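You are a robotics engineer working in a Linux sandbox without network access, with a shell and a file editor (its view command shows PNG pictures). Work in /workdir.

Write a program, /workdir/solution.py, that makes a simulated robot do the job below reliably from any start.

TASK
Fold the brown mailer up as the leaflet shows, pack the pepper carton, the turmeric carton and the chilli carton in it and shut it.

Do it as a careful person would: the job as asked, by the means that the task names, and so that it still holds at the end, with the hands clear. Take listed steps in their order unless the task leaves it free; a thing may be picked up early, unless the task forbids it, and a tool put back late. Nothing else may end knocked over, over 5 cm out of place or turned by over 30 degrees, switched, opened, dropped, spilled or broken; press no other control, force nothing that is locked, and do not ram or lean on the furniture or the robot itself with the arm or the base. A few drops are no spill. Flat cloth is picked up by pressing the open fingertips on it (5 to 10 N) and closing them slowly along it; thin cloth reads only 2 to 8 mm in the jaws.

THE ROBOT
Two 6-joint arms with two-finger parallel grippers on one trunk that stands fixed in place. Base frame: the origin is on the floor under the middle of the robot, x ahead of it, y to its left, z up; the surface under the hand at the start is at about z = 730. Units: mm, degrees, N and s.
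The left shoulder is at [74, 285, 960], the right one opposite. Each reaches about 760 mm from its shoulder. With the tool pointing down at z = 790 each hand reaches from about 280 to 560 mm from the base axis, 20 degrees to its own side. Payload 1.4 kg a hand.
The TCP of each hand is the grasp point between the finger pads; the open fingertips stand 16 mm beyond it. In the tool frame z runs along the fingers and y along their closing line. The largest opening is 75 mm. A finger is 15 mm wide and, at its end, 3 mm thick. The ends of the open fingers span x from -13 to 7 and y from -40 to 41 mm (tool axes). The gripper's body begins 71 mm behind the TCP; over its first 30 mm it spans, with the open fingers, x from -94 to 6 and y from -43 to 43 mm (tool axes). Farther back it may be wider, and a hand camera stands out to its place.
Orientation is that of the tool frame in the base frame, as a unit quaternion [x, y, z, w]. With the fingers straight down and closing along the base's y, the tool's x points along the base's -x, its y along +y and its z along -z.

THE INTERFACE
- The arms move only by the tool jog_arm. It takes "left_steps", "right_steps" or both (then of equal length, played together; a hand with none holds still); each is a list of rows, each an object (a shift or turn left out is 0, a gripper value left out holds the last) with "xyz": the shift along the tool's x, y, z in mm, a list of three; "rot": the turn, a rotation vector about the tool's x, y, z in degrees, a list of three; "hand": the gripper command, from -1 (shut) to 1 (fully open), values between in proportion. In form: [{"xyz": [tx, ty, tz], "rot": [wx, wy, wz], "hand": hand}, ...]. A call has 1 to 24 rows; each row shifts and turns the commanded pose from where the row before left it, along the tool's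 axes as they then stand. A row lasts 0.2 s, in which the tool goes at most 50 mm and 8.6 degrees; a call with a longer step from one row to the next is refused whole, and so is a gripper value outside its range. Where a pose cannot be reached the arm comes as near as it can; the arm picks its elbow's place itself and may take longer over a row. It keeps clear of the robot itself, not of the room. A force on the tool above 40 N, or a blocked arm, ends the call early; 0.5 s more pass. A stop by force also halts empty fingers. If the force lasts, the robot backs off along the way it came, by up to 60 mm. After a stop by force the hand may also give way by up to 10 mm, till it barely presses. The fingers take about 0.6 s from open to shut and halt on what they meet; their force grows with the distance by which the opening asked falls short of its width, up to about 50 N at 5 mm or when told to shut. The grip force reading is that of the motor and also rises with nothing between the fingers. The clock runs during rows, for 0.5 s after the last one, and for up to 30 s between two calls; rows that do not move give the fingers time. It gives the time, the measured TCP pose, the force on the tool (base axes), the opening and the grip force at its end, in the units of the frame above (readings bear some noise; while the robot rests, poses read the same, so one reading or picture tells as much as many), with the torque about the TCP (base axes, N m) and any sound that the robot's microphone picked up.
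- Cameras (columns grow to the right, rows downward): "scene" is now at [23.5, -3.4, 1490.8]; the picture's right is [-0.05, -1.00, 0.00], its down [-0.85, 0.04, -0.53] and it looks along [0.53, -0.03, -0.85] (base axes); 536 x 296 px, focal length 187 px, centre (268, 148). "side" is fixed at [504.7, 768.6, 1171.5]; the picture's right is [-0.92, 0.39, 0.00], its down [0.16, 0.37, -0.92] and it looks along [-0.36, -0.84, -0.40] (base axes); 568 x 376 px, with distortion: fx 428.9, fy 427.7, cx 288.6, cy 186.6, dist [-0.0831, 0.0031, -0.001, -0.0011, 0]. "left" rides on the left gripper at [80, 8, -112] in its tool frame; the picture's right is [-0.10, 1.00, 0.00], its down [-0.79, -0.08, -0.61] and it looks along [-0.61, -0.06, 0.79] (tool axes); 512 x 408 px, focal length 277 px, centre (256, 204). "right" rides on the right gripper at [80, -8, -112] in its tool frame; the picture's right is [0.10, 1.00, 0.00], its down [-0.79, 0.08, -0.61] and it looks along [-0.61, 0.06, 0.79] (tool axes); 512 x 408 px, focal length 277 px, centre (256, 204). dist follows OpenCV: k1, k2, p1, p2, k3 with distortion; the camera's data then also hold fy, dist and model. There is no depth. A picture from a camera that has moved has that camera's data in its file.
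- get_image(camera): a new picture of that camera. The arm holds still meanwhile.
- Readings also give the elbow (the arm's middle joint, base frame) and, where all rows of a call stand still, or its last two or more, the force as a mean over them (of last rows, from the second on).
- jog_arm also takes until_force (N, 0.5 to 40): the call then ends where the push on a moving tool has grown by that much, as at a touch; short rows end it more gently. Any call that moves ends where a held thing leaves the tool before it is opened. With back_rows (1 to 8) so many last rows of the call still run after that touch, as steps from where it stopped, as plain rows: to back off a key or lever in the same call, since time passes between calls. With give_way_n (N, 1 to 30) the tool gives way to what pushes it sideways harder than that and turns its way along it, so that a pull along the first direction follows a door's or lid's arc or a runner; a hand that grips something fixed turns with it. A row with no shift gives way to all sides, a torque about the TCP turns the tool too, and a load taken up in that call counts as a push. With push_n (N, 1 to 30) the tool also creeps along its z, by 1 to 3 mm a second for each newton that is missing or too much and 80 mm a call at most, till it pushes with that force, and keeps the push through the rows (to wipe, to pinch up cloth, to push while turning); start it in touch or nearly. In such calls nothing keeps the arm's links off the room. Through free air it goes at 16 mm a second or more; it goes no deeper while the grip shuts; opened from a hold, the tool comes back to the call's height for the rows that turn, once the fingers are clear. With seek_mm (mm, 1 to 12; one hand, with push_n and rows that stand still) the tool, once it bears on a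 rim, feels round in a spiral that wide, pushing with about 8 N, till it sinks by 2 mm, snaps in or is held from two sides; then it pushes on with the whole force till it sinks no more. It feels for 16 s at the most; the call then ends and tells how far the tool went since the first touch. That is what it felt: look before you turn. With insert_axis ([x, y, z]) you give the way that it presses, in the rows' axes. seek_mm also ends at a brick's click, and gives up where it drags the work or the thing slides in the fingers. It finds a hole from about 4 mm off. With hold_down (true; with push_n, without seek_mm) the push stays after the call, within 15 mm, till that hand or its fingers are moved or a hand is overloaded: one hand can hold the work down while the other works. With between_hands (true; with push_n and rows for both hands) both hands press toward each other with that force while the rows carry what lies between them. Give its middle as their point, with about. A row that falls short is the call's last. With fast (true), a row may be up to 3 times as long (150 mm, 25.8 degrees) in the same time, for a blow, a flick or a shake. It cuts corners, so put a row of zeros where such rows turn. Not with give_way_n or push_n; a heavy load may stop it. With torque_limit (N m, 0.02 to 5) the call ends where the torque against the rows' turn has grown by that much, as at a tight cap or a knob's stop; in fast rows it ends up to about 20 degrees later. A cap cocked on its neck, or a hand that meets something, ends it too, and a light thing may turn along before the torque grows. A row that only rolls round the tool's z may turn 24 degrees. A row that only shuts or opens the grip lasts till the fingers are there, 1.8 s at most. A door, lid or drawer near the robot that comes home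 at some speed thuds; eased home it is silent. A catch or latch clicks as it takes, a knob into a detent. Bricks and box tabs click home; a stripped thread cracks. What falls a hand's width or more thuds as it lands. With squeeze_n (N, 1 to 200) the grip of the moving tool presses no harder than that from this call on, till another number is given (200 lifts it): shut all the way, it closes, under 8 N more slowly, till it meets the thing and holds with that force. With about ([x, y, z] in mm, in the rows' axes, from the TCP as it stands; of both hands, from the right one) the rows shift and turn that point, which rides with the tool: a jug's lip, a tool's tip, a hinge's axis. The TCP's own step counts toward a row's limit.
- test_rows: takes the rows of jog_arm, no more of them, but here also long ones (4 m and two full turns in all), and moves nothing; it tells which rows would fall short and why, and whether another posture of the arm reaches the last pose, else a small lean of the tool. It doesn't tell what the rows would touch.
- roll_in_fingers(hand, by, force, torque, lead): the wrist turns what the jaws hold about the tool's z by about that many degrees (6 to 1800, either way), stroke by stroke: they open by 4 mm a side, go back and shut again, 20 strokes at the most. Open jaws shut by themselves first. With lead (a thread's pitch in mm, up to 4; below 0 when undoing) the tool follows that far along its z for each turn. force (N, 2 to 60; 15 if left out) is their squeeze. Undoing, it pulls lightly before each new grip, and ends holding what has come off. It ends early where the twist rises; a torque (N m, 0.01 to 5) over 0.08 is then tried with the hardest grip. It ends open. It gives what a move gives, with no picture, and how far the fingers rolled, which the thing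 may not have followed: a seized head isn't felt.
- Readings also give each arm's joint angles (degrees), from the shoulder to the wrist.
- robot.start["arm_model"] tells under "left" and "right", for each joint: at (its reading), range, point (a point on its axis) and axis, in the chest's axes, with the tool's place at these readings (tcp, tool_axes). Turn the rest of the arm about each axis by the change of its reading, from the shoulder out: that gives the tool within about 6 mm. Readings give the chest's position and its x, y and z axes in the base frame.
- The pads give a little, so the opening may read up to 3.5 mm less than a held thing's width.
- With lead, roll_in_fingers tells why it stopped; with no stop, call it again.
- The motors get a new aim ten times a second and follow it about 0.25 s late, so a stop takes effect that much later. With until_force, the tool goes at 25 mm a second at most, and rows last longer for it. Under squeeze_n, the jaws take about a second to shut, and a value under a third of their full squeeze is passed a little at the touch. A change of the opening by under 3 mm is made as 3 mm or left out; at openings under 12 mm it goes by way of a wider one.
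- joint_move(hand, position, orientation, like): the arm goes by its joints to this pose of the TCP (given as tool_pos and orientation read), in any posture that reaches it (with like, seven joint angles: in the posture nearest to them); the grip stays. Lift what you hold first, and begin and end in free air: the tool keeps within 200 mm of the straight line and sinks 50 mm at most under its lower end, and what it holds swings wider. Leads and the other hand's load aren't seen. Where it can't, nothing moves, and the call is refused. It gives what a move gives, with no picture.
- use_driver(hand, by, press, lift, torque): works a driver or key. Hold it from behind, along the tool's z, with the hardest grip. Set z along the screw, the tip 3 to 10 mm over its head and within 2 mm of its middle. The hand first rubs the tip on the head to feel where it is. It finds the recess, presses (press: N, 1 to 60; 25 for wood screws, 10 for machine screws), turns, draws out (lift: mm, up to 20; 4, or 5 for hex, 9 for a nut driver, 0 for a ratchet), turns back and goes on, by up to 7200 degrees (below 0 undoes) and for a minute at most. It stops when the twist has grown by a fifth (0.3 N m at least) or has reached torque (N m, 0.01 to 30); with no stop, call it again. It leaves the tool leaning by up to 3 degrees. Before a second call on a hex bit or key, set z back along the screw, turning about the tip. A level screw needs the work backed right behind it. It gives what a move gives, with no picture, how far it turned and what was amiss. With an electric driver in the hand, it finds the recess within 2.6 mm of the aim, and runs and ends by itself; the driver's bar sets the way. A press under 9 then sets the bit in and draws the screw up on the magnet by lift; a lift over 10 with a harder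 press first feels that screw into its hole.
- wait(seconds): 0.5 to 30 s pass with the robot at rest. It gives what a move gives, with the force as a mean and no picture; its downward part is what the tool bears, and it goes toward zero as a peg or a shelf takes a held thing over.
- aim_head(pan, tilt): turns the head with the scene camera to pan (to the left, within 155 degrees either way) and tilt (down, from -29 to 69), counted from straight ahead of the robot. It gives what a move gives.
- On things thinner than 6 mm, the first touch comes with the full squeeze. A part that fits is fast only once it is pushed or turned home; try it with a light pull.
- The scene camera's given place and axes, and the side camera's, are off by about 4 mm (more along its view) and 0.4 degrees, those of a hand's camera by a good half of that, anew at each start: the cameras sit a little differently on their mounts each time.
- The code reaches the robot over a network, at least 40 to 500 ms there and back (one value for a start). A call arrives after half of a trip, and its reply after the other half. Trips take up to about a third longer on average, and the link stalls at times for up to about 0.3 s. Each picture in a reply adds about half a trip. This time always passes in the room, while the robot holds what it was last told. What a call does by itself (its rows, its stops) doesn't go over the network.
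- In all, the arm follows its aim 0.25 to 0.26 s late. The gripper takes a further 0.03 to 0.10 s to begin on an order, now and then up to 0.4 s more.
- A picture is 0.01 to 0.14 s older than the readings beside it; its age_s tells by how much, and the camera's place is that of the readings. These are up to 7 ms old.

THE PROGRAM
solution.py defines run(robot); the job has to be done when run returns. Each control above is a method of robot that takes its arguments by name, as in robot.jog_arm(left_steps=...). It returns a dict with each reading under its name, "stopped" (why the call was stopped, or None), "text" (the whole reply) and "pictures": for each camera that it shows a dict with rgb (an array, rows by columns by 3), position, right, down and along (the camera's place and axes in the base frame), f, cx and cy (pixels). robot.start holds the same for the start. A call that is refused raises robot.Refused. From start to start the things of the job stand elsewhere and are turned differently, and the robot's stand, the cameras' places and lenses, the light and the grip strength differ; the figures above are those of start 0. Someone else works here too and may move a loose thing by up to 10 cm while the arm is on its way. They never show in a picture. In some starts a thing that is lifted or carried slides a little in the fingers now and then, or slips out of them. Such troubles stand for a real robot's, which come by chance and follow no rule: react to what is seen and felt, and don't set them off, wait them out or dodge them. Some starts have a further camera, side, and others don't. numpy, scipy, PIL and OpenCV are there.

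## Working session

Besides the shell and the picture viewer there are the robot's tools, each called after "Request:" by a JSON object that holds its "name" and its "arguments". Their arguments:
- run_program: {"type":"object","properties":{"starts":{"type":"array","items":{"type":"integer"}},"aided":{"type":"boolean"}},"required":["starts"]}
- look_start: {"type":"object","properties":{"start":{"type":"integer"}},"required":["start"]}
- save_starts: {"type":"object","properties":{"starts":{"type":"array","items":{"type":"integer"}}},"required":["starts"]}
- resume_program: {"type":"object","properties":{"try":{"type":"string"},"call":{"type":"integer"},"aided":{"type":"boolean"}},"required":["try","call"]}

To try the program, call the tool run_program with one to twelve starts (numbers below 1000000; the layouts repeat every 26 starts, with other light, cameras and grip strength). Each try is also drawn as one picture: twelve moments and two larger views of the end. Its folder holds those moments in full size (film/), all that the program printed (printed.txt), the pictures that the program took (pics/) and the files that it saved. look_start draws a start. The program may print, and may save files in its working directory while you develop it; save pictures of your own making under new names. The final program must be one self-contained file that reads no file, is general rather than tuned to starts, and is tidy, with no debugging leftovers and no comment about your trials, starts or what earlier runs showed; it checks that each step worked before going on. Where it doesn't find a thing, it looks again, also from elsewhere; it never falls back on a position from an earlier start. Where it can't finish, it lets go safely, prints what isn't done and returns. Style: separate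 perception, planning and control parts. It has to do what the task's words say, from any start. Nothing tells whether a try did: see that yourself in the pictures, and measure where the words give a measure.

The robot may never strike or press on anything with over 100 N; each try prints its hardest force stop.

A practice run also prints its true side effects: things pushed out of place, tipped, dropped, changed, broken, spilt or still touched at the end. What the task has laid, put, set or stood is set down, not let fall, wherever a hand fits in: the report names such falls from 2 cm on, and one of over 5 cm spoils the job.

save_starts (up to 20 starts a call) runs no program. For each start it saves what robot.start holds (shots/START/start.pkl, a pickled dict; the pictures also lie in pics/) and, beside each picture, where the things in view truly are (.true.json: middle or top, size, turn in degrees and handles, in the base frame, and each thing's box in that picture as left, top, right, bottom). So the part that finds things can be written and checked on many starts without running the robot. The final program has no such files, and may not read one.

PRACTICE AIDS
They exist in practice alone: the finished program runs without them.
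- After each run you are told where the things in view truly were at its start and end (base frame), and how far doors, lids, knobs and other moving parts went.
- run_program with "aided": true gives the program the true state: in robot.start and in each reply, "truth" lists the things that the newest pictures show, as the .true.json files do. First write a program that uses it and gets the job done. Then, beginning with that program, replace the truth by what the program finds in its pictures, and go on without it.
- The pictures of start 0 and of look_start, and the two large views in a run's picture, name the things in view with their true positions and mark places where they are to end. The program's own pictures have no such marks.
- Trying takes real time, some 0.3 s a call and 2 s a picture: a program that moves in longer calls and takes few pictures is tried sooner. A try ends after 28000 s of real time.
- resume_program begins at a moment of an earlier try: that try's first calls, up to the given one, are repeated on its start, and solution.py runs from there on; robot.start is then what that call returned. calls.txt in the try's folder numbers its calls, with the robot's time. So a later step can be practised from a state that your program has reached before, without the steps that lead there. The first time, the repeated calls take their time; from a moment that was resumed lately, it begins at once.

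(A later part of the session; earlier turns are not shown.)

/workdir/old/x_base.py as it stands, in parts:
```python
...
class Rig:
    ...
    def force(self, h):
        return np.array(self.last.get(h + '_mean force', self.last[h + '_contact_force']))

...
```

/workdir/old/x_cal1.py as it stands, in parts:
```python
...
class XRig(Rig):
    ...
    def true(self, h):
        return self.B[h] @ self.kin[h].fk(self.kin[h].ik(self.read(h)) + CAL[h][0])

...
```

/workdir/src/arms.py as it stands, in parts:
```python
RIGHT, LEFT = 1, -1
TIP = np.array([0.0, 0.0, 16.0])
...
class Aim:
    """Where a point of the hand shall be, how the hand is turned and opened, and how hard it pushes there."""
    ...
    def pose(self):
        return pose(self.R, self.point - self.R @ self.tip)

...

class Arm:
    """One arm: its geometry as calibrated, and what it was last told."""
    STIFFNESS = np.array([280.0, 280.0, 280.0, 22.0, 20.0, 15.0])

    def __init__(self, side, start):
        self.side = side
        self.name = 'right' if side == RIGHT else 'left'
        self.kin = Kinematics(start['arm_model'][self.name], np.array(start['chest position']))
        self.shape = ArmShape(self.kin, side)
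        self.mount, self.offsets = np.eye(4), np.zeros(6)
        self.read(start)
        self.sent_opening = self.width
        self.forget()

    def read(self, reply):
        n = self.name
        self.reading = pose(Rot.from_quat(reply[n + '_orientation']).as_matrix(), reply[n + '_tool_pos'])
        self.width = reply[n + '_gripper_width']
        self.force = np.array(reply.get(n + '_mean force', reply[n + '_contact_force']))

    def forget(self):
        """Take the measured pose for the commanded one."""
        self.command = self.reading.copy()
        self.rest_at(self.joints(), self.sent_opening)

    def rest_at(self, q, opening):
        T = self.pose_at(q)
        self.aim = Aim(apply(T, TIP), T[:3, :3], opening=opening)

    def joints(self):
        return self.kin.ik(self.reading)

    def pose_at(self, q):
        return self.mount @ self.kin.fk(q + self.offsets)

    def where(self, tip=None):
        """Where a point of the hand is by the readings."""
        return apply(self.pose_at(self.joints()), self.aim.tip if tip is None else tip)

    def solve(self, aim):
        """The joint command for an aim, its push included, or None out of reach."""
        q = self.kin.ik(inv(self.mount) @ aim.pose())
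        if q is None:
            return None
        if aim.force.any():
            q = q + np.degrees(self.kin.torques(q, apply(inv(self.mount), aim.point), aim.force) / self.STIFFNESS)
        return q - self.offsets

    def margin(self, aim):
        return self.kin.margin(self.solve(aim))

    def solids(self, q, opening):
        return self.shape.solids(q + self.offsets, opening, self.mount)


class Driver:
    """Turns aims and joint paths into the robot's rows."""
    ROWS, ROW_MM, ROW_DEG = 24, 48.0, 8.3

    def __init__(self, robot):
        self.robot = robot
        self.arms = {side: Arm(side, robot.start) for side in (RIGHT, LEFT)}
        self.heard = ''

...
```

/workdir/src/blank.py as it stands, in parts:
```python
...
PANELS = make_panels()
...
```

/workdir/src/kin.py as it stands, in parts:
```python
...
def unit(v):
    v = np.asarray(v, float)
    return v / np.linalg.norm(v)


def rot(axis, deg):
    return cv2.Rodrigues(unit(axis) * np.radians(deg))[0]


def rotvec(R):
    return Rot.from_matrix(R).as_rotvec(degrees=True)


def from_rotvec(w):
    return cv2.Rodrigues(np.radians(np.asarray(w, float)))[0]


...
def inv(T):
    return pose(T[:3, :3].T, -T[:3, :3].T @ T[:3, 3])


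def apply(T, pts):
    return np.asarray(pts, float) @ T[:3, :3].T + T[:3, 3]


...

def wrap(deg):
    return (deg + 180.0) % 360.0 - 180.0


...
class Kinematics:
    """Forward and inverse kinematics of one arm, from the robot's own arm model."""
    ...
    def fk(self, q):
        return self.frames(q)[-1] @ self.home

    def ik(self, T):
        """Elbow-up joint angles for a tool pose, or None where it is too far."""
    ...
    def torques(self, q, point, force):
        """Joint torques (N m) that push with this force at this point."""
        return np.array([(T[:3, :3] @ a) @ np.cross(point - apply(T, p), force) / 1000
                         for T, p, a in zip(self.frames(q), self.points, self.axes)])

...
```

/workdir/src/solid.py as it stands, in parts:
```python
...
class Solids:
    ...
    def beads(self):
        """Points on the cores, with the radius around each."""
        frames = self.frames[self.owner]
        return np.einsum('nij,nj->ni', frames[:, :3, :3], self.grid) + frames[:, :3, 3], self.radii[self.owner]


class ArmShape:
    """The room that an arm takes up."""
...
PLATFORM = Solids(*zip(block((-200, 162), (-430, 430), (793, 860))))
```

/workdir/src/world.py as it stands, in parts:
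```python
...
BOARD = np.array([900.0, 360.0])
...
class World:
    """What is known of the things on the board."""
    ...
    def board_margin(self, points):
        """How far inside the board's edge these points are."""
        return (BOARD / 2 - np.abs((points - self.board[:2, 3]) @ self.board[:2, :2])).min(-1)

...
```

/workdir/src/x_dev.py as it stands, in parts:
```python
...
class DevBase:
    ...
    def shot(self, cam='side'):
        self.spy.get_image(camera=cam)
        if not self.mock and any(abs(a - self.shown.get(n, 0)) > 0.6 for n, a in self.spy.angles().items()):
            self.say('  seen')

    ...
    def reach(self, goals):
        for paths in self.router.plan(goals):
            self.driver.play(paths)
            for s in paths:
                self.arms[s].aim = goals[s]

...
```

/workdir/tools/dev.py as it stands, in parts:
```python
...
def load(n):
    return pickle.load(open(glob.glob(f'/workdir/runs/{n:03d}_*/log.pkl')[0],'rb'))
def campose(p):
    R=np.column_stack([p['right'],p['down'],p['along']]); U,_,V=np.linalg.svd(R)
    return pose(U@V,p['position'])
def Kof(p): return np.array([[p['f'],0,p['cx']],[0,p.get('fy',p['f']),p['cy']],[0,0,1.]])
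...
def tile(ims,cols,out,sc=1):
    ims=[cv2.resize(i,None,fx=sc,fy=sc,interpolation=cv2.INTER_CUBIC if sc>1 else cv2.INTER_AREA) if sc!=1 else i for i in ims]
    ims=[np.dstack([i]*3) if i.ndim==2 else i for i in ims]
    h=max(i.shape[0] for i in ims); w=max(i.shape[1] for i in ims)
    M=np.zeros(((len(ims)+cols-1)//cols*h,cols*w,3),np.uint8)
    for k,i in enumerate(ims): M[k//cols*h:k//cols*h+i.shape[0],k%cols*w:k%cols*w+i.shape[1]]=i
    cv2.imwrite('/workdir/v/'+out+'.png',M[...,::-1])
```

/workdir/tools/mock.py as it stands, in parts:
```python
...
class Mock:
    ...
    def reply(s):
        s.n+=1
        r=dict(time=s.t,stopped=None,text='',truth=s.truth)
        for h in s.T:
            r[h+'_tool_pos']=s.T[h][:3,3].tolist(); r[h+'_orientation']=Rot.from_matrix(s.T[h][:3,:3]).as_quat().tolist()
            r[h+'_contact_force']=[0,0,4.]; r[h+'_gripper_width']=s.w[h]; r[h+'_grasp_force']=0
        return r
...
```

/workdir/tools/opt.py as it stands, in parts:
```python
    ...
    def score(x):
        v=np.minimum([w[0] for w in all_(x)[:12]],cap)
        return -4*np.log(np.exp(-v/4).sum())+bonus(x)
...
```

View /workdir/v/a.png

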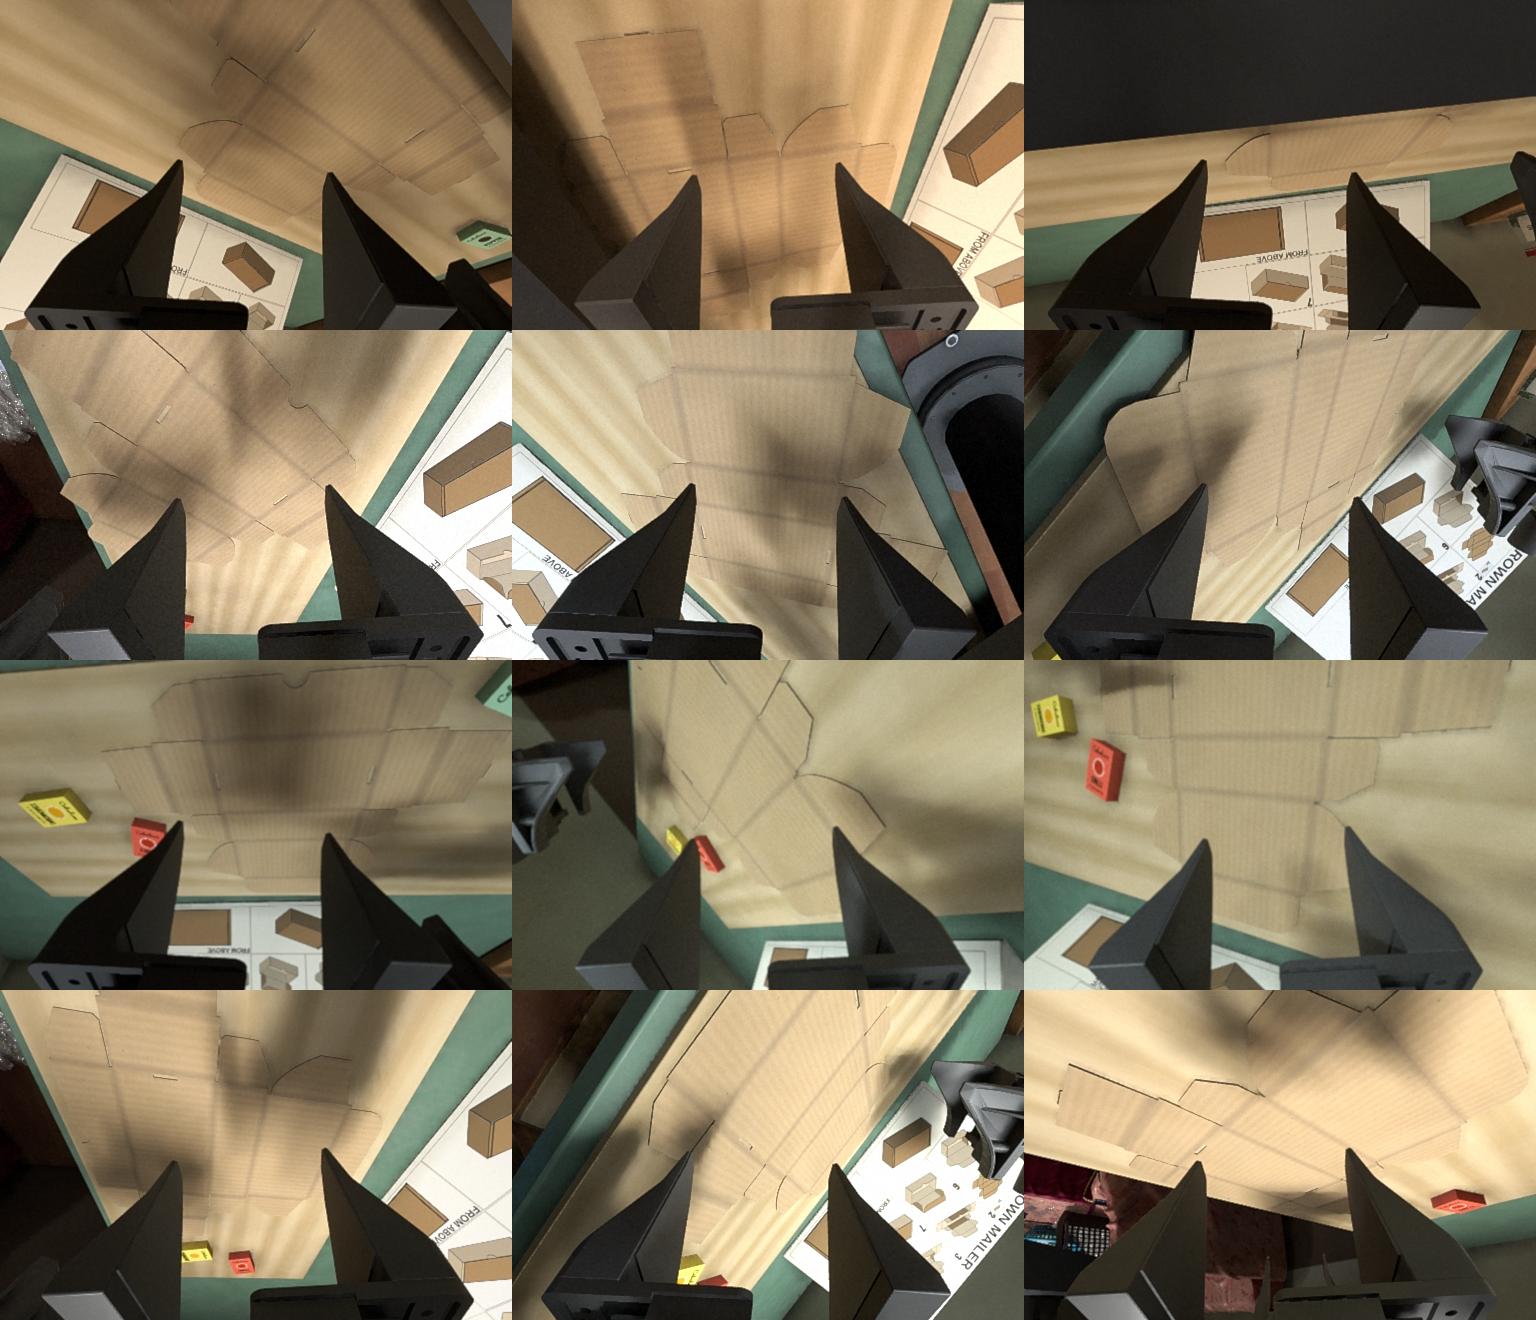

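```bash
cd /workdir; cat > /tmp/a.py <<'E'
import sys; sys.path.insert(0,'/workdir/tools')
from dev import *
ims=[]
for h in ('left','right'):
  rows=[]
  for s in range(26):
    st=pickle.load(open(f'/workdir/shots/{s}/start.pkl','rb'))
    p=st['pictures'][h]; T=pose(Rot.from_quat(st[h+'_orientation']).as_matrix(),st[h+'_tool_pos'])
    E=inv(T)@campose(p)
    g=p['rgb'].astype(np.float32).max(2)
    tips=[]
    for y in (-39,39):
        q=Kof(p)@apply(inv(E),[4,y,16]); q=q[:2]/q[2]
        x0,y0=q.round().astype(int)
        roi=cv2.resize(g[y0-16:y0+14,x0-14:x0+14],None,fx=4,fy=4,interpolation=cv2.INTER_CUBIC)
        bg=np.median(roi[:16]); m=roi<(bg+np.percentile(roi,3))/2
        n,lab,stt,_=cv2.connectedComponentsWithStats(m.astype(np.uint8)); k=1+stt[1:,4].argmax(); ys,xs=np.nonzero(lab==k); top=ys.min()
        t=np.array([xs[ys<top+8].mean(),top])/4+[x0-14,y0-16]
        tips.append(np.r_[t,t-q] if bg>70 else np.full(4,np.nan))
        if s in (1,2,3): ims.append(cv2.resize(p['rgb'][y0-16:y0+44,x0-30:x0+30],None,fx=4,fy=4,interpolation=cv2.INTER_CUBIC))
    rows.append(np.r_[p['f'],p['cx'],p['cy'],E[:3,3],(tips[0][:2]-[p['cx'],p['cy']])*277/p['f'],(tips[1][:2]-[p['cx'],p['cy']])*277/p['f'],tips[0][2:],tips[1][2:]])
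  rows=np.array(rows); print(h); print(rows[:7].round(1)); med=np.nanmedian(rows,0); print('med',med.round(1)); print('mad',(1.48*np.nanmedian(abs(rows-med),0)).round(1))
tile(ims,6,'a')
E
python3 /tmp/a.py
```

```text
left
[[ 276.9  256.   204.    80.3    7.  -110.5  -74.3  -29.    71.   -41.5   -3.6   -3.1   -4.6   -3.2]
 [ 276.9  256.   204.    78.5    6.3 -110.5  -80.7  -30.8   73.5  -43.5   -9.3   -2.6   -2.8   -2.7]
 [ 276.9  256.   204.    80.5    7.2 -111.   -72.3  -30.5   75.5  -43.8   -1.1   -4.5    0.8   -5.4]
 [ 276.9  256.   204.    80.9    6.9 -110.2  -77.   -31.5   73.5  -44.3   -6.1   -7.5   -1.9   -8.1]
 [ 276.9  256.   204.    80.5    7.6 -110.6  -75.7  -35.3   72.8  -48.8   -3.4  -10.1   -1.1  -11.5]
 [ 276.9  256.   204.    80.7    9.2 -110.1  -74.7  -29.5   76.7  -42.     0.4   -5.4    5.6   -5.9]
 [ 276.9  256.   204.    80.8    7.4 -110.4  -72.   -29.3   78.9  -41.5    0.4   -5.     5.2   -4.8]]
med [ 276.9  256.   204.    79.6    7.4 -110.5  -75.1  -29.4   73.5  -42.1   -2.8   -3.3   -0.4   -3.8]
mad [0.  0.  0.  1.6 1.3 0.2 3.  2.2 2.8 2.6 4.3 3.5 5.1 3.3]
right
[[ 276.9  256.   204.    79.8   -7.8 -111.6  -77.1  -44.5   74.5  -32.    -4.2   -4.2    1.6   -3.9]
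 [ 276.9  256.   204.    79.2   -7.9 -111.5  -86.3  -40.8   72.4  -25.3  -13.    -0.6   -0.5    2.8]
 [ 276.9  256.   204.    79.7   -8.  -111.8    nan    nan   76.5  -27.5    nan    nan    3.4    0.2]
 [ 276.9  256.   204.    79.8   -8.5 -111.4    nan    nan   82.4  -33.8    nan    nan    9.    -7.2]
 [ 276.9  256.   204.    79.9   -8.3 -111.4    nan    nan   77.2  -35.8    nan    nan    3.7   -8.6]
 [ 276.9  256.   204.    79.9   -7.7 -111.3  -72.6  -39.3    nan    nan    0.9   -0.     nan    nan]
 [ 276.9  256.   204.    80.1   -8.1 -111.6    nan    nan   70.8  -27.5    nan    nan   -1.1   -1. ]]
med [ 276.9  256.   204.    79.5   -7.8 -111.5  -75.6  -41.8   73.4  -30.8   -1.5   -1.1    0.9   -2.1]
mad [0.  0.  0.  0.6 0.4 0.2 3.7 2.2 3.3 4.4 4.  1.7 3.2 3.6]
```

View /workdir/v/a.png

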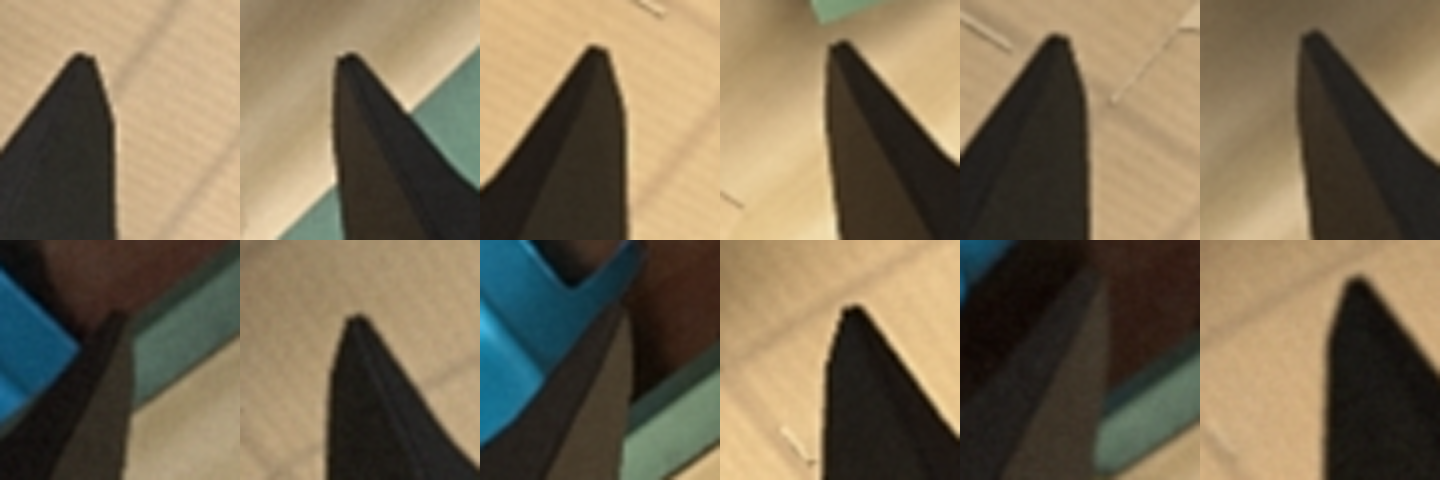

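```bash
cd /workdir; cat > src/pic.py <<'E'


def level(x, y, yaw, z):
    return pose(rot(Z, yaw), [x, y, z])


def heading(T):
    return np.degrees(np.arctan2(T[1, 0], T[0, 0]))


def blur(image, sigma):
    return cv2.GaussianBlur(image.astype(np.float32), (0, 0), sigma)


class Picture:
    """A picture, the pose of its camera, and which of its pixels the robot's own parts leave free."""

    def __init__(self, shot):
        U, _, Vt = np.linalg.svd(np.column_stack([shot['right'], shot['down'], shot['along']]))
        self.camera = pose(U @ Vt, shot['position'])
        self.f, self.centre = shot['f'], np.array([shot['cx'], shot['cy']]) - 0.5
        self.logs = np.log(blur(shot['rgb'], 0.7) + 8)
        self.tones = self.logs @ np.float32([[1 / 3, 1 / 3, 1 / 3], [1, -1.45, 0.45], [1, 0, -1]]).T
        self.free = np.ones(self.logs.shape[:2], np.float32)

    def project(self, points):
        """Pixels and depths of points."""
        local = apply(inv(self.camera), points)
        depth = np.maximum(local[..., 2], 1.0)
        return local[..., :2] / depth[..., None] * self.f + self.centre, depth

    def on_plane(self, pixels, z):
        rays = np.column_stack([(pixels - self.centre) / self.f, np.ones(len(pixels))]) @ self.camera[:3, :3].T
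        return self.camera[:3, 3] + rays * (z - self.camera[2, 3]) / np.minimum(rays[:, 2:], -1e-3)

    @staticmethod
    def sample(image, pixels):
        grid = pixels.reshape(len(pixels), -1, 2).astype(np.float32)
        return cv2.remap(image, grid, None, cv2.INTER_LINEAR).reshape(pixels.shape[:-1] + image.shape[2:])

    def hide(self, solids):
        """Marks the pixels that these solids cover."""
        points, radii = solids.beads()
        pixels, depth = self.project(points)
        for k in range(len(solids.radii)):
            own = (solids.owner == k) & (depth > radii + 20)
            if own.any():
                ring = np.array([(np.cos(a), np.sin(a)) for a in np.arange(8) * np.pi / 4])
                rim = pixels[own, None] + ((radii[own] + 2) * self.f / depth[own] + 2)[:, None, None] * ring
                cv2.fillConvexPoly(self.free, cv2.convexHull(np.clip(rim, -3e3, 3e3).reshape(-1, 2).astype(np.int32)), 0.0)


class TopView:
    """A picture laid out on the board's plane, where flat things are found by their pattern."""
    STEP = 3.0
    AREA = np.array([[-100.0, -750.0], [1200.0, 750.0]])

    def __init__(self, picture, z):
        self.picture, self.z = picture, z
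        x, y = np.meshgrid(*[np.arange(lo, hi, self.STEP) for lo, hi in self.AREA.T])
        self.points = np.dstack([x, y, np.full_like(x, z)])
        pixels, _ = picture.project(self.points)
        self.tones = picture.sample(picture.tones, pixels)
        self.free = picture.sample(picture.free, pixels) > 0.99

    def match(self, images, patterns, yaws):
        """The pose at which patterns (drawn about their middle, a pixel a step) fit their images best, and its score."""
        size = len(patterns[0])
        x, y, w, h = cv2.boundingRect((images[0] != 0).astype(np.uint8))
        images = [np.pad(image[y:y + h, x:x + w].astype(np.float32), size // 2) for image in images]
        best = (-np.inf, None)
        for yaw in yaws:
            turn = cv2.getRotationMatrix2D((size // 2, size // 2), -yaw, 1)
            scores = sum(cv2.matchTemplate(image, cv2.warpAffine(pattern, turn, (size, size)), cv2.TM_CCORR)
                         for image, pattern in zip(images, patterns))
            _, score, _, (column, row) = cv2.minMaxLoc(scores)
            if score > best[0]:
                best = (score, level(*self.points[y + row, x + column, :2], yaw, self.z))
        return best[::-1]

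    def grid(self, reach):
        ticks = np.arange(-int(reach / self.STEP), int(reach / self.STEP) + 1) * self.STEP
        return np.dstack(np.meshgrid(ticks, ticks))

    def find_board(self):
        """The board is lighter and warmer than what lies round it."""
        depth = (BOARD / 2 - np.abs(self.grid(np.hypot(*BOARD) / 2 + 20))).min(2)
        rim = np.float32(np.sign(depth) * (np.abs(depth) < 14))
        light = blur(self.tones[..., 0] + self.tones[..., 2], 0.7)
        shade = blur(light * self.free, 8) / (blur(self.free, 8) + 1e-3)
        image = np.clip(light - shade, -0.2, 0.2) / 0.2 * self.free
        board, _ = self.match([image], [rim / np.abs(rim).sum()], np.arange(-180, 0, 3.0))
        return self.match([image], [rim / np.abs(rim).sum()], heading(board) + np.arange(-2, 2.1, 0.5))

    def find_blank(self, world):
        """The flat blank has dark creases and is a little redder than the wood."""
        wood = self.free & (world.board_margin(self.points[..., :2]) > 8)
        wood &= np.abs(self.tones[..., 1] - np.median(self.tones[wood, 1])) < 0.1
        wood = cv2.erode(wood.astype(np.uint8), np.ones((5, 5)))
        detail = lambda image, sigma: image - blur(image * wood, sigma) / (blur(wood, sigma) + 1e-3)
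        images = [np.clip(detail(self.tones[..., 1], 8), -0.02, 0.02) / 0.02 * wood,
                  np.clip(-detail(self.tones[..., 0], 2), -0.03, 0.03) / 0.03 * wood]
        labels = panel_at(self.grid(260))
        card = np.float32(labels >= 0)
        creases = np.float32(cv2.morphologyEx(np.uint8(labels + 1), cv2.MORPH_GRADIENT, np.ones((3, 3))) > 0) * cv2.erode(card, np.ones((3, 3)))
        patterns = [card - blur(card, 8), creases - blur(creases, 2)]
        patterns = [p / np.abs(p).sum() for p in patterns]
        blank, _ = self.match(images, patterns, np.arange(0, 360, 4.0))
        return self.match(images, patterns, heading(blank) + np.arange(-3, 3.1))
E
python3 - <<'E'
import re
s=open('/workdir/src/blank.py').read()
s+='''

def make_labels():
    image = np.full((1000, 1000), -1, np.int16)
    for k, (_, _, _, outline) in enumerate(PANELS.values()):
        cv2.fillPoly(image, [np.int32((outline[:, :2] + 250) * 32)], k, shift=4)
    return image


LABELS = make_labels()


def panel_at(points):
    """The number of the panel at these points of the flat blank, or -1."""
    cells = np.clip(np.rint((points[..., :2] + 250) * 2), 0, 999).astype(int)
    return LABELS[cells[..., 1], cells[..., 0]]
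'''
open('/workdir/src/blank.py','w').write(s)
E
cat > tools/lib.py <<'E'
import sys,pickle,glob,json,time,os
sys.path.insert(0,'/workdir/tools')
from dev import tile
for _f in ('kin','blank','solid','arms','world','route','stage','pic','track','cartons'):
    if os.path.exists(f'/workdir/src/{_f}.py'): exec(compile(open(f'/workdir/src/{_f}.py').read(),_f,'exec'),globals())
np.set_printoptions(suppress=True,precision=1,linewidth=170)
TRUE_NAMES = {'front wall': 'front', 'back wall': 'back', 'lid': 'lid', 'tuck flap': 'tuck'}
for _s in ('left', 'right'):
    for _a, _b in (('front ear', 'fear'), ('back ear', 'bear'), ('lid wing', 'wing'), ('outer wall', 'outer'), ('wall top', 'top'), ('inner wall', 'inner')):
        TRUE_NAMES[f'{_s} {_a}'] = _b + _s[0].upper()
def shots(name):
    """yields (camera, shot, last reply with readings, things so far, fresh names)"""
    L=pickle.load(open(glob.glob(f'/workdir/runs/{name}/log.pkl')[0],'rb')); st=L['start']; last=st
    things={t['name']:t for t in st.get('truth') or []}; out=[]
    for e in L['log']:
        r=e['reply']
        if 'time' in r: last=r
        things={**things,**{t['name']:t for t in r.get('truth') or []}}
        if e['call']=='get_image': out.append((e['args']['camera'],r['pictures'][e['args']['camera']],last,things,{t['name'] for t in r.get('truth') or []}))
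    return st,out
def tpose(t,z=None): return level(t['centre'][0],t['centre'][1],t['yaw'],z or t['centre'][2])
def tangles(things): return {TRUE_NAMES[n[13:]]:t['now'] for n,t in things.items() if 'now' in t and n[13:] in TRUE_NAMES}
def perr(A,B): D=inv(B)@A; return np.r_[D[:2,3],wrap(heading(D))]
E
cat > /tmp/a.py <<'E'
exec(open('/workdir/tools/lib.py').read())
ims=[]
def go(tag,st,shot,last,things,show):
    arms={s:Arm(s,st) for s in (1,-1)}
    t=time.time(); p=Picture(shot); p.hide(PLATFORM)
    for a in arms.values(): a.read(last); p.hide(a.solids(a.joints(),a.width))
    v=TopView(p,740.); w=World(); w.board,s1=v.find_board(); t1=time.time()-t; M,s2=v.find_blank(w)
    b=things.get('sample parcel work board')
    print(tag,perr(w.board,tpose(b)) if b else (w.board[:2,3],heading(w.board)),round(s1,2),perr(M,tpose(things['brown mailer'])),round(s2,2),round(t1,1),round(time.time()-t,1))
    if show: ims.append((shot['rgb']*(.4+.6*p.free[...,None])).astype(np.uint8))
for s in (0,10,13,18):
    st,S=shots(f'032_start{s}'); go(s,st,*S[0][1:4],1)
for s in range(26):
    st=pickle.load(open(f'/workdir/shots/{s}/start.pkl','rb')); T={}
    for f in glob.glob(f'/workdir/shots/{s}/pics/*.true.json'):
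        for t in json.load(open(f))['things']: T[t['name']]=t
    go(s,st,st['pictures']['scene'],st,T,s in(1,2))
tile(ims,3,'a')
E
python3 /tmp/a.py
```

```text
0 [0. 0. 0.] 0.47 [-3. -1.  0.] 0.43 0.9 1.2
10 [-2.1  6.4  0.5] 0.5 [-1.6 -3.8  0. ] 0.5 0.7 1.0
13 [6.4 2.1 0. ] 0.57 [ 2.1  2.1 -0. ] 0.55 0.8 1.1
18 [ 2.1 -0.7 -0.5] 0.5 [-0.8  2.1 -0. ] 0.44 0.6 1.0
0 [-48. 525.  -2.] 0.22 [-42. 656. -18.] 0.11 0.6 1.0
1 (array([449.,  48.]), np.float64(-45.0)) 0.35 [ 1.4 -1.4 -0. ] 0.36 0.7 1.0
2 (array([509., -15.]), np.float64(-45.5)) 0.42 [-7.8 -3.5 -0. ] 0.44 0.6 0.9
3 [-3.5 -3.5  0. ] 0.45 [-3.5 -3.5 -0. ] 0.4 0.6 1.0
4 (array([518., -24.]), np.float64(-44.5)) 0.34 [ 4.9 -3.5 -0. ] 0.26 0.6 0.9
5 [-4.2  5.7  0. ] 0.46 [-0.7  6.3  0. ] 0.47 0.7 1.0
6 [-4.2  1.4  0. ] 0.3 [  -4.2    1.4 -179. ] 0.29 0.7 1.0
7 [ 6.4 -6.4 -0.5] 0.34 [   4.2   -4.2 -180. ] 0.27 0.7 0.9
8 [ 2.1 -0.7  0. ] 0.55 [ 0.   1.4 -0. ] 0.49 0.7 1.0
9 [2.1 3.5 0. ] 0.27 [ 2.1  3.5 -0. ] 0.23 0.7 1.0
10 [-2.1  6.4  0. ] 0.38 [-1.6 -3.8  0. ] 0.38 0.7 1.0
11 (array([533., -27.]), np.float64(-45.0)) 0.34 [12.   3.7 -0. ] 0.34 0.7 1.0
12 [-4.9  0.7 -0.5] 0.36 [-2.8  2.8 -0. ] 0.4 0.7 1.0
13 [2.1 2.1 0. ] 0.32 [ 2.1  2.1 -0. ] 0.24 0.7 1.0
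14 [ 7.1 -8.5 -0.5] 0.34 [  2.4 -10.8  -1. ] 0.29 0.7 1.0
15 (array([422.,  12.]), np.float64(-45.0)) 0.29 [ 3.5  3.5 -0. ] 0.39 0.7 1.0
16 [ 1.4 -1.4  0.5] 0.4 [ 1.4 -1.4 -0. ] 0.41 0.7 1.0
17 [-0.  -4.2  0. ] 0.33 [ 2.1 -3.5  1. ] 0.46 0.7 1.0
18 [4.2 1.4 0. ] 0.33 [-0.8  2.1 -1. ] 0.23 0.7 1.0
19 (array([443., -18.]), np.float64(-45.5)) 0.38 [-2.1 -6.4 -1. ] 0.46 0.6 0.9
20 [ 2.8  0.  -0.5] 0.38 [ 0.7  2.1 -1. ] 0.31 0.6 0.9
21 [-4.9 -6.4  0. ] 0.36 [-4.9 -6.4 -0. ] 0.27 0.6 0.9
22 [-2.1 -0.7  0.5] 0.39 [-2.1  3.5 -1. ] 0.24 0.6 0.9
23 [4.9 0.7 0.5] 0.39 [ 4.9  0.7 -0. ] 0.37 0.6 0.9
24 [-1.4 -1.4  0.5] 0.34 [  -1.4   -1.4 -179. ] 0.19 0.6 0.9
25 [9.9 2.8 0. ] 0.39 [ 3.5  0.7 -0. ] 0.33 0.6 0.9
```

```bash
cd /workdir; python3 - <<'E'
s=open('/workdir/src/arms.py').read()
a=s.index('class Arm:'); b=s.index('class Driver:')
new='''class Arm:
    """One arm: its geometry as calibrated, and what it was last told."""
    STIFFNESS = np.array([280.0, 280.0, 280.0, 22.0, 20.0, 15.0])
    USUAL = np.array([0.0, 45.0, 90.0, 45.0, 90.0, 0.0])

    def __init__(self, side, start):
        self.side = side
        self.name = 'right' if side == RIGHT else 'left'
        self.kin = Kinematics(start['arm_model'][self.name], np.array(start['chest position']))
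        self.shape = ArmShape(self.kin, side)
        along, right = unit([-0.608, 0.0605 * side, 0.792]), unit([0.0995 * side, 1, 0])
        self.eye_design = pose(np.column_stack([right, np.cross(along, right), along]), [79.7, -7.9 * side, -111.3])
        self.set_errors(np.zeros(24))
        self.read(start)
        self.sent_opening = self.width
        self.forget()

    def set_errors(self, errors):
        """Six numbers each: the foot's pose, the joints' offsets, how these change with the angle, and the camera's seat."""
        self.errors = errors
        foot, self.zeros, self.slopes, seat = errors.reshape(4, 6)
        self.mount = nudge(self.kin.base, foot)
        self.eye = self.eye_design @ nudge(np.zeros(3), seat)

    def swing(self, q):
        return np.sin(np.radians(q - self.USUAL))

    def offsets(self, q):
        return self.zeros + self.slopes * self.swing(q)

    def read(self, reply):
        n = self.name
        self.reading = pose(Rot.from_quat(reply[n + '_orientation']).as_matrix(), reply[n + '_tool_pos'])
        self.width = reply[n + '_gripper_width']
        self.force = np.array(reply.get(n + '_mean force', reply[n + '_contact_force']))

    def forget(self):
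        """Take the measured pose for the commanded one."""
        self.command = self.reading.copy()
        self.rest_at(self.joints(), self.sent_opening)

    def rest_at(self, q, opening):
        T = self.pose_at(q)
        self.aim = Aim(apply(T, TIP), T[:3, :3], opening=opening)

    def joints(self):
        return self.kin.ik(self.reading)

    def pose_at(self, q):
        return self.mount @ self.kin.fk(q + self.offsets(q))

    def where(self, tip=None):
        """Where a point of the hand is by the readings."""
        return apply(self.pose_at(self.joints()), self.aim.tip if tip is None else tip)

    def solve(self, aim):
        """The joint command for an aim, its push included, or None out of reach."""
        q = self.kin.ik(inv(self.mount) @ aim.pose())
        if q is None:
            return None
        if aim.force.any():
            q = q + np.degrees(self.kin.torques(q, apply(inv(self.mount), aim.point), aim.force) / self.STIFFNESS)
        return q - self.offsets(q - self.offsets(q))

    def margin(self, aim):
        return self.kin.margin(self.solve(aim))

    def solids(self, q, opening):
        return self.shape.solids(q + self.offsets(q), opening, self.mount)


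'''
open('/workdir/src/arms.py','w').write(s[:a]+new+s[b:])
s=open('/workdir/src/kin.py').read()
s=s.replace('''def wrap(deg):''','''def nudge(point, change):
    """The displacement that turns about a point by a rotation vector and then shifts."""
    R = from_rotvec(change[:3])
    return pose(R, point - R @ point + change[3:])


def wrap(deg):''')
open('/workdir/src/kin.py','w').write(s)
E
cat > /tmp/a.py <<'E'
exec(open('/workdir/tools/lib.py').read())
np.set_printoptions(precision=3)
for s,h in ((1,'right'),(-1,'left')):
    E=[];Q=[];D=[]
    for n in (0,10,13,18):
        st,S=shots(f'032_start{n}'); arm=Arm(s,st)
        for cam,shot,last,th,_ in S:
            if cam==h:
                arm.read(last); e=inv(arm.eye_design)@inv(arm.reading)@Picture(shot).camera; E.append(np.r_[rotvec(e[:3,:3]),e[:3,3]]); Q.append(arm.joints())
                D.append(arm.joints()-np.delete(last[h+'_joint angles'],2))
    E=np.array(E); print(h,E.mean(0),E.std(0)); print(E[:4]); print(np.min(Q,0),np.max(Q,0),np.mean(Q,0)); print(np.mean(D,0),np.std(D,0)); print(arm.eye_design[:3,:3].T@arm.eye_design[:3,:3])
E
python3 /tmp/a.py
```

```text
right [-0.121 -0.073  0.049 -0.056  0.11  -0.241] [0.069 0.059 0.047 0.428 0.53  0.359]
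[[-0.147 -0.142  0.026  0.188 -0.33  -0.502]
 [-0.197 -0.098  0.052  0.051 -0.009 -0.415]
 [-0.05  -0.162  0.02   0.449 -0.181 -0.186]
 [-0.226 -0.02  -0.034 -0.763  0.317 -0.502]]
[-31.113 -10.022  57.843   0.436  45.014 -84.347] [ 45.424  58.219 154.202  77.004 103.854  56.882] [ 11.235  20.738 106.446  42.859  72.9   -14.2  ]
[ 0.013  0.025 -0.009  0.01  -0.006  0.006] [0.037 0.059 0.073 0.071 0.052 0.066]
[[ 1. -0.  0.]
 [-0.  1. -0.]
 [ 0. -0.  1.]]
left [-0.132  0.024 -0.033 -0.249 -0.354  0.608] [0.065 0.063 0.088 0.832 0.642 0.83 ]
[[-0.179 -0.135  0.067 -1.212 -0.346  0.292]
 [-0.246  0.062  0.092 -2.185 -1.518 -0.236]
 [-0.251  0.086  0.054 -1.635  0.08   1.135]
 [-0.231  0.003  0.046  0.286 -1.469 -0.063]]
[-30.885  -4.86   50.159   2.218  46.523 -75.113] [ 55.324  58.018 143.977  76.887 109.084  68.586] [ 20.044  24.934 100.603  41.36   74.904  -4.602]
[-0.005  0.021 -0.007  0.005 -0.009  0.004] [0.037 0.063 0.088 0.091 0.073 0.057]
[[ 1.  0. -0.]
 [ 0.  1. -0.]
 [-0. -0.  1.]]
```

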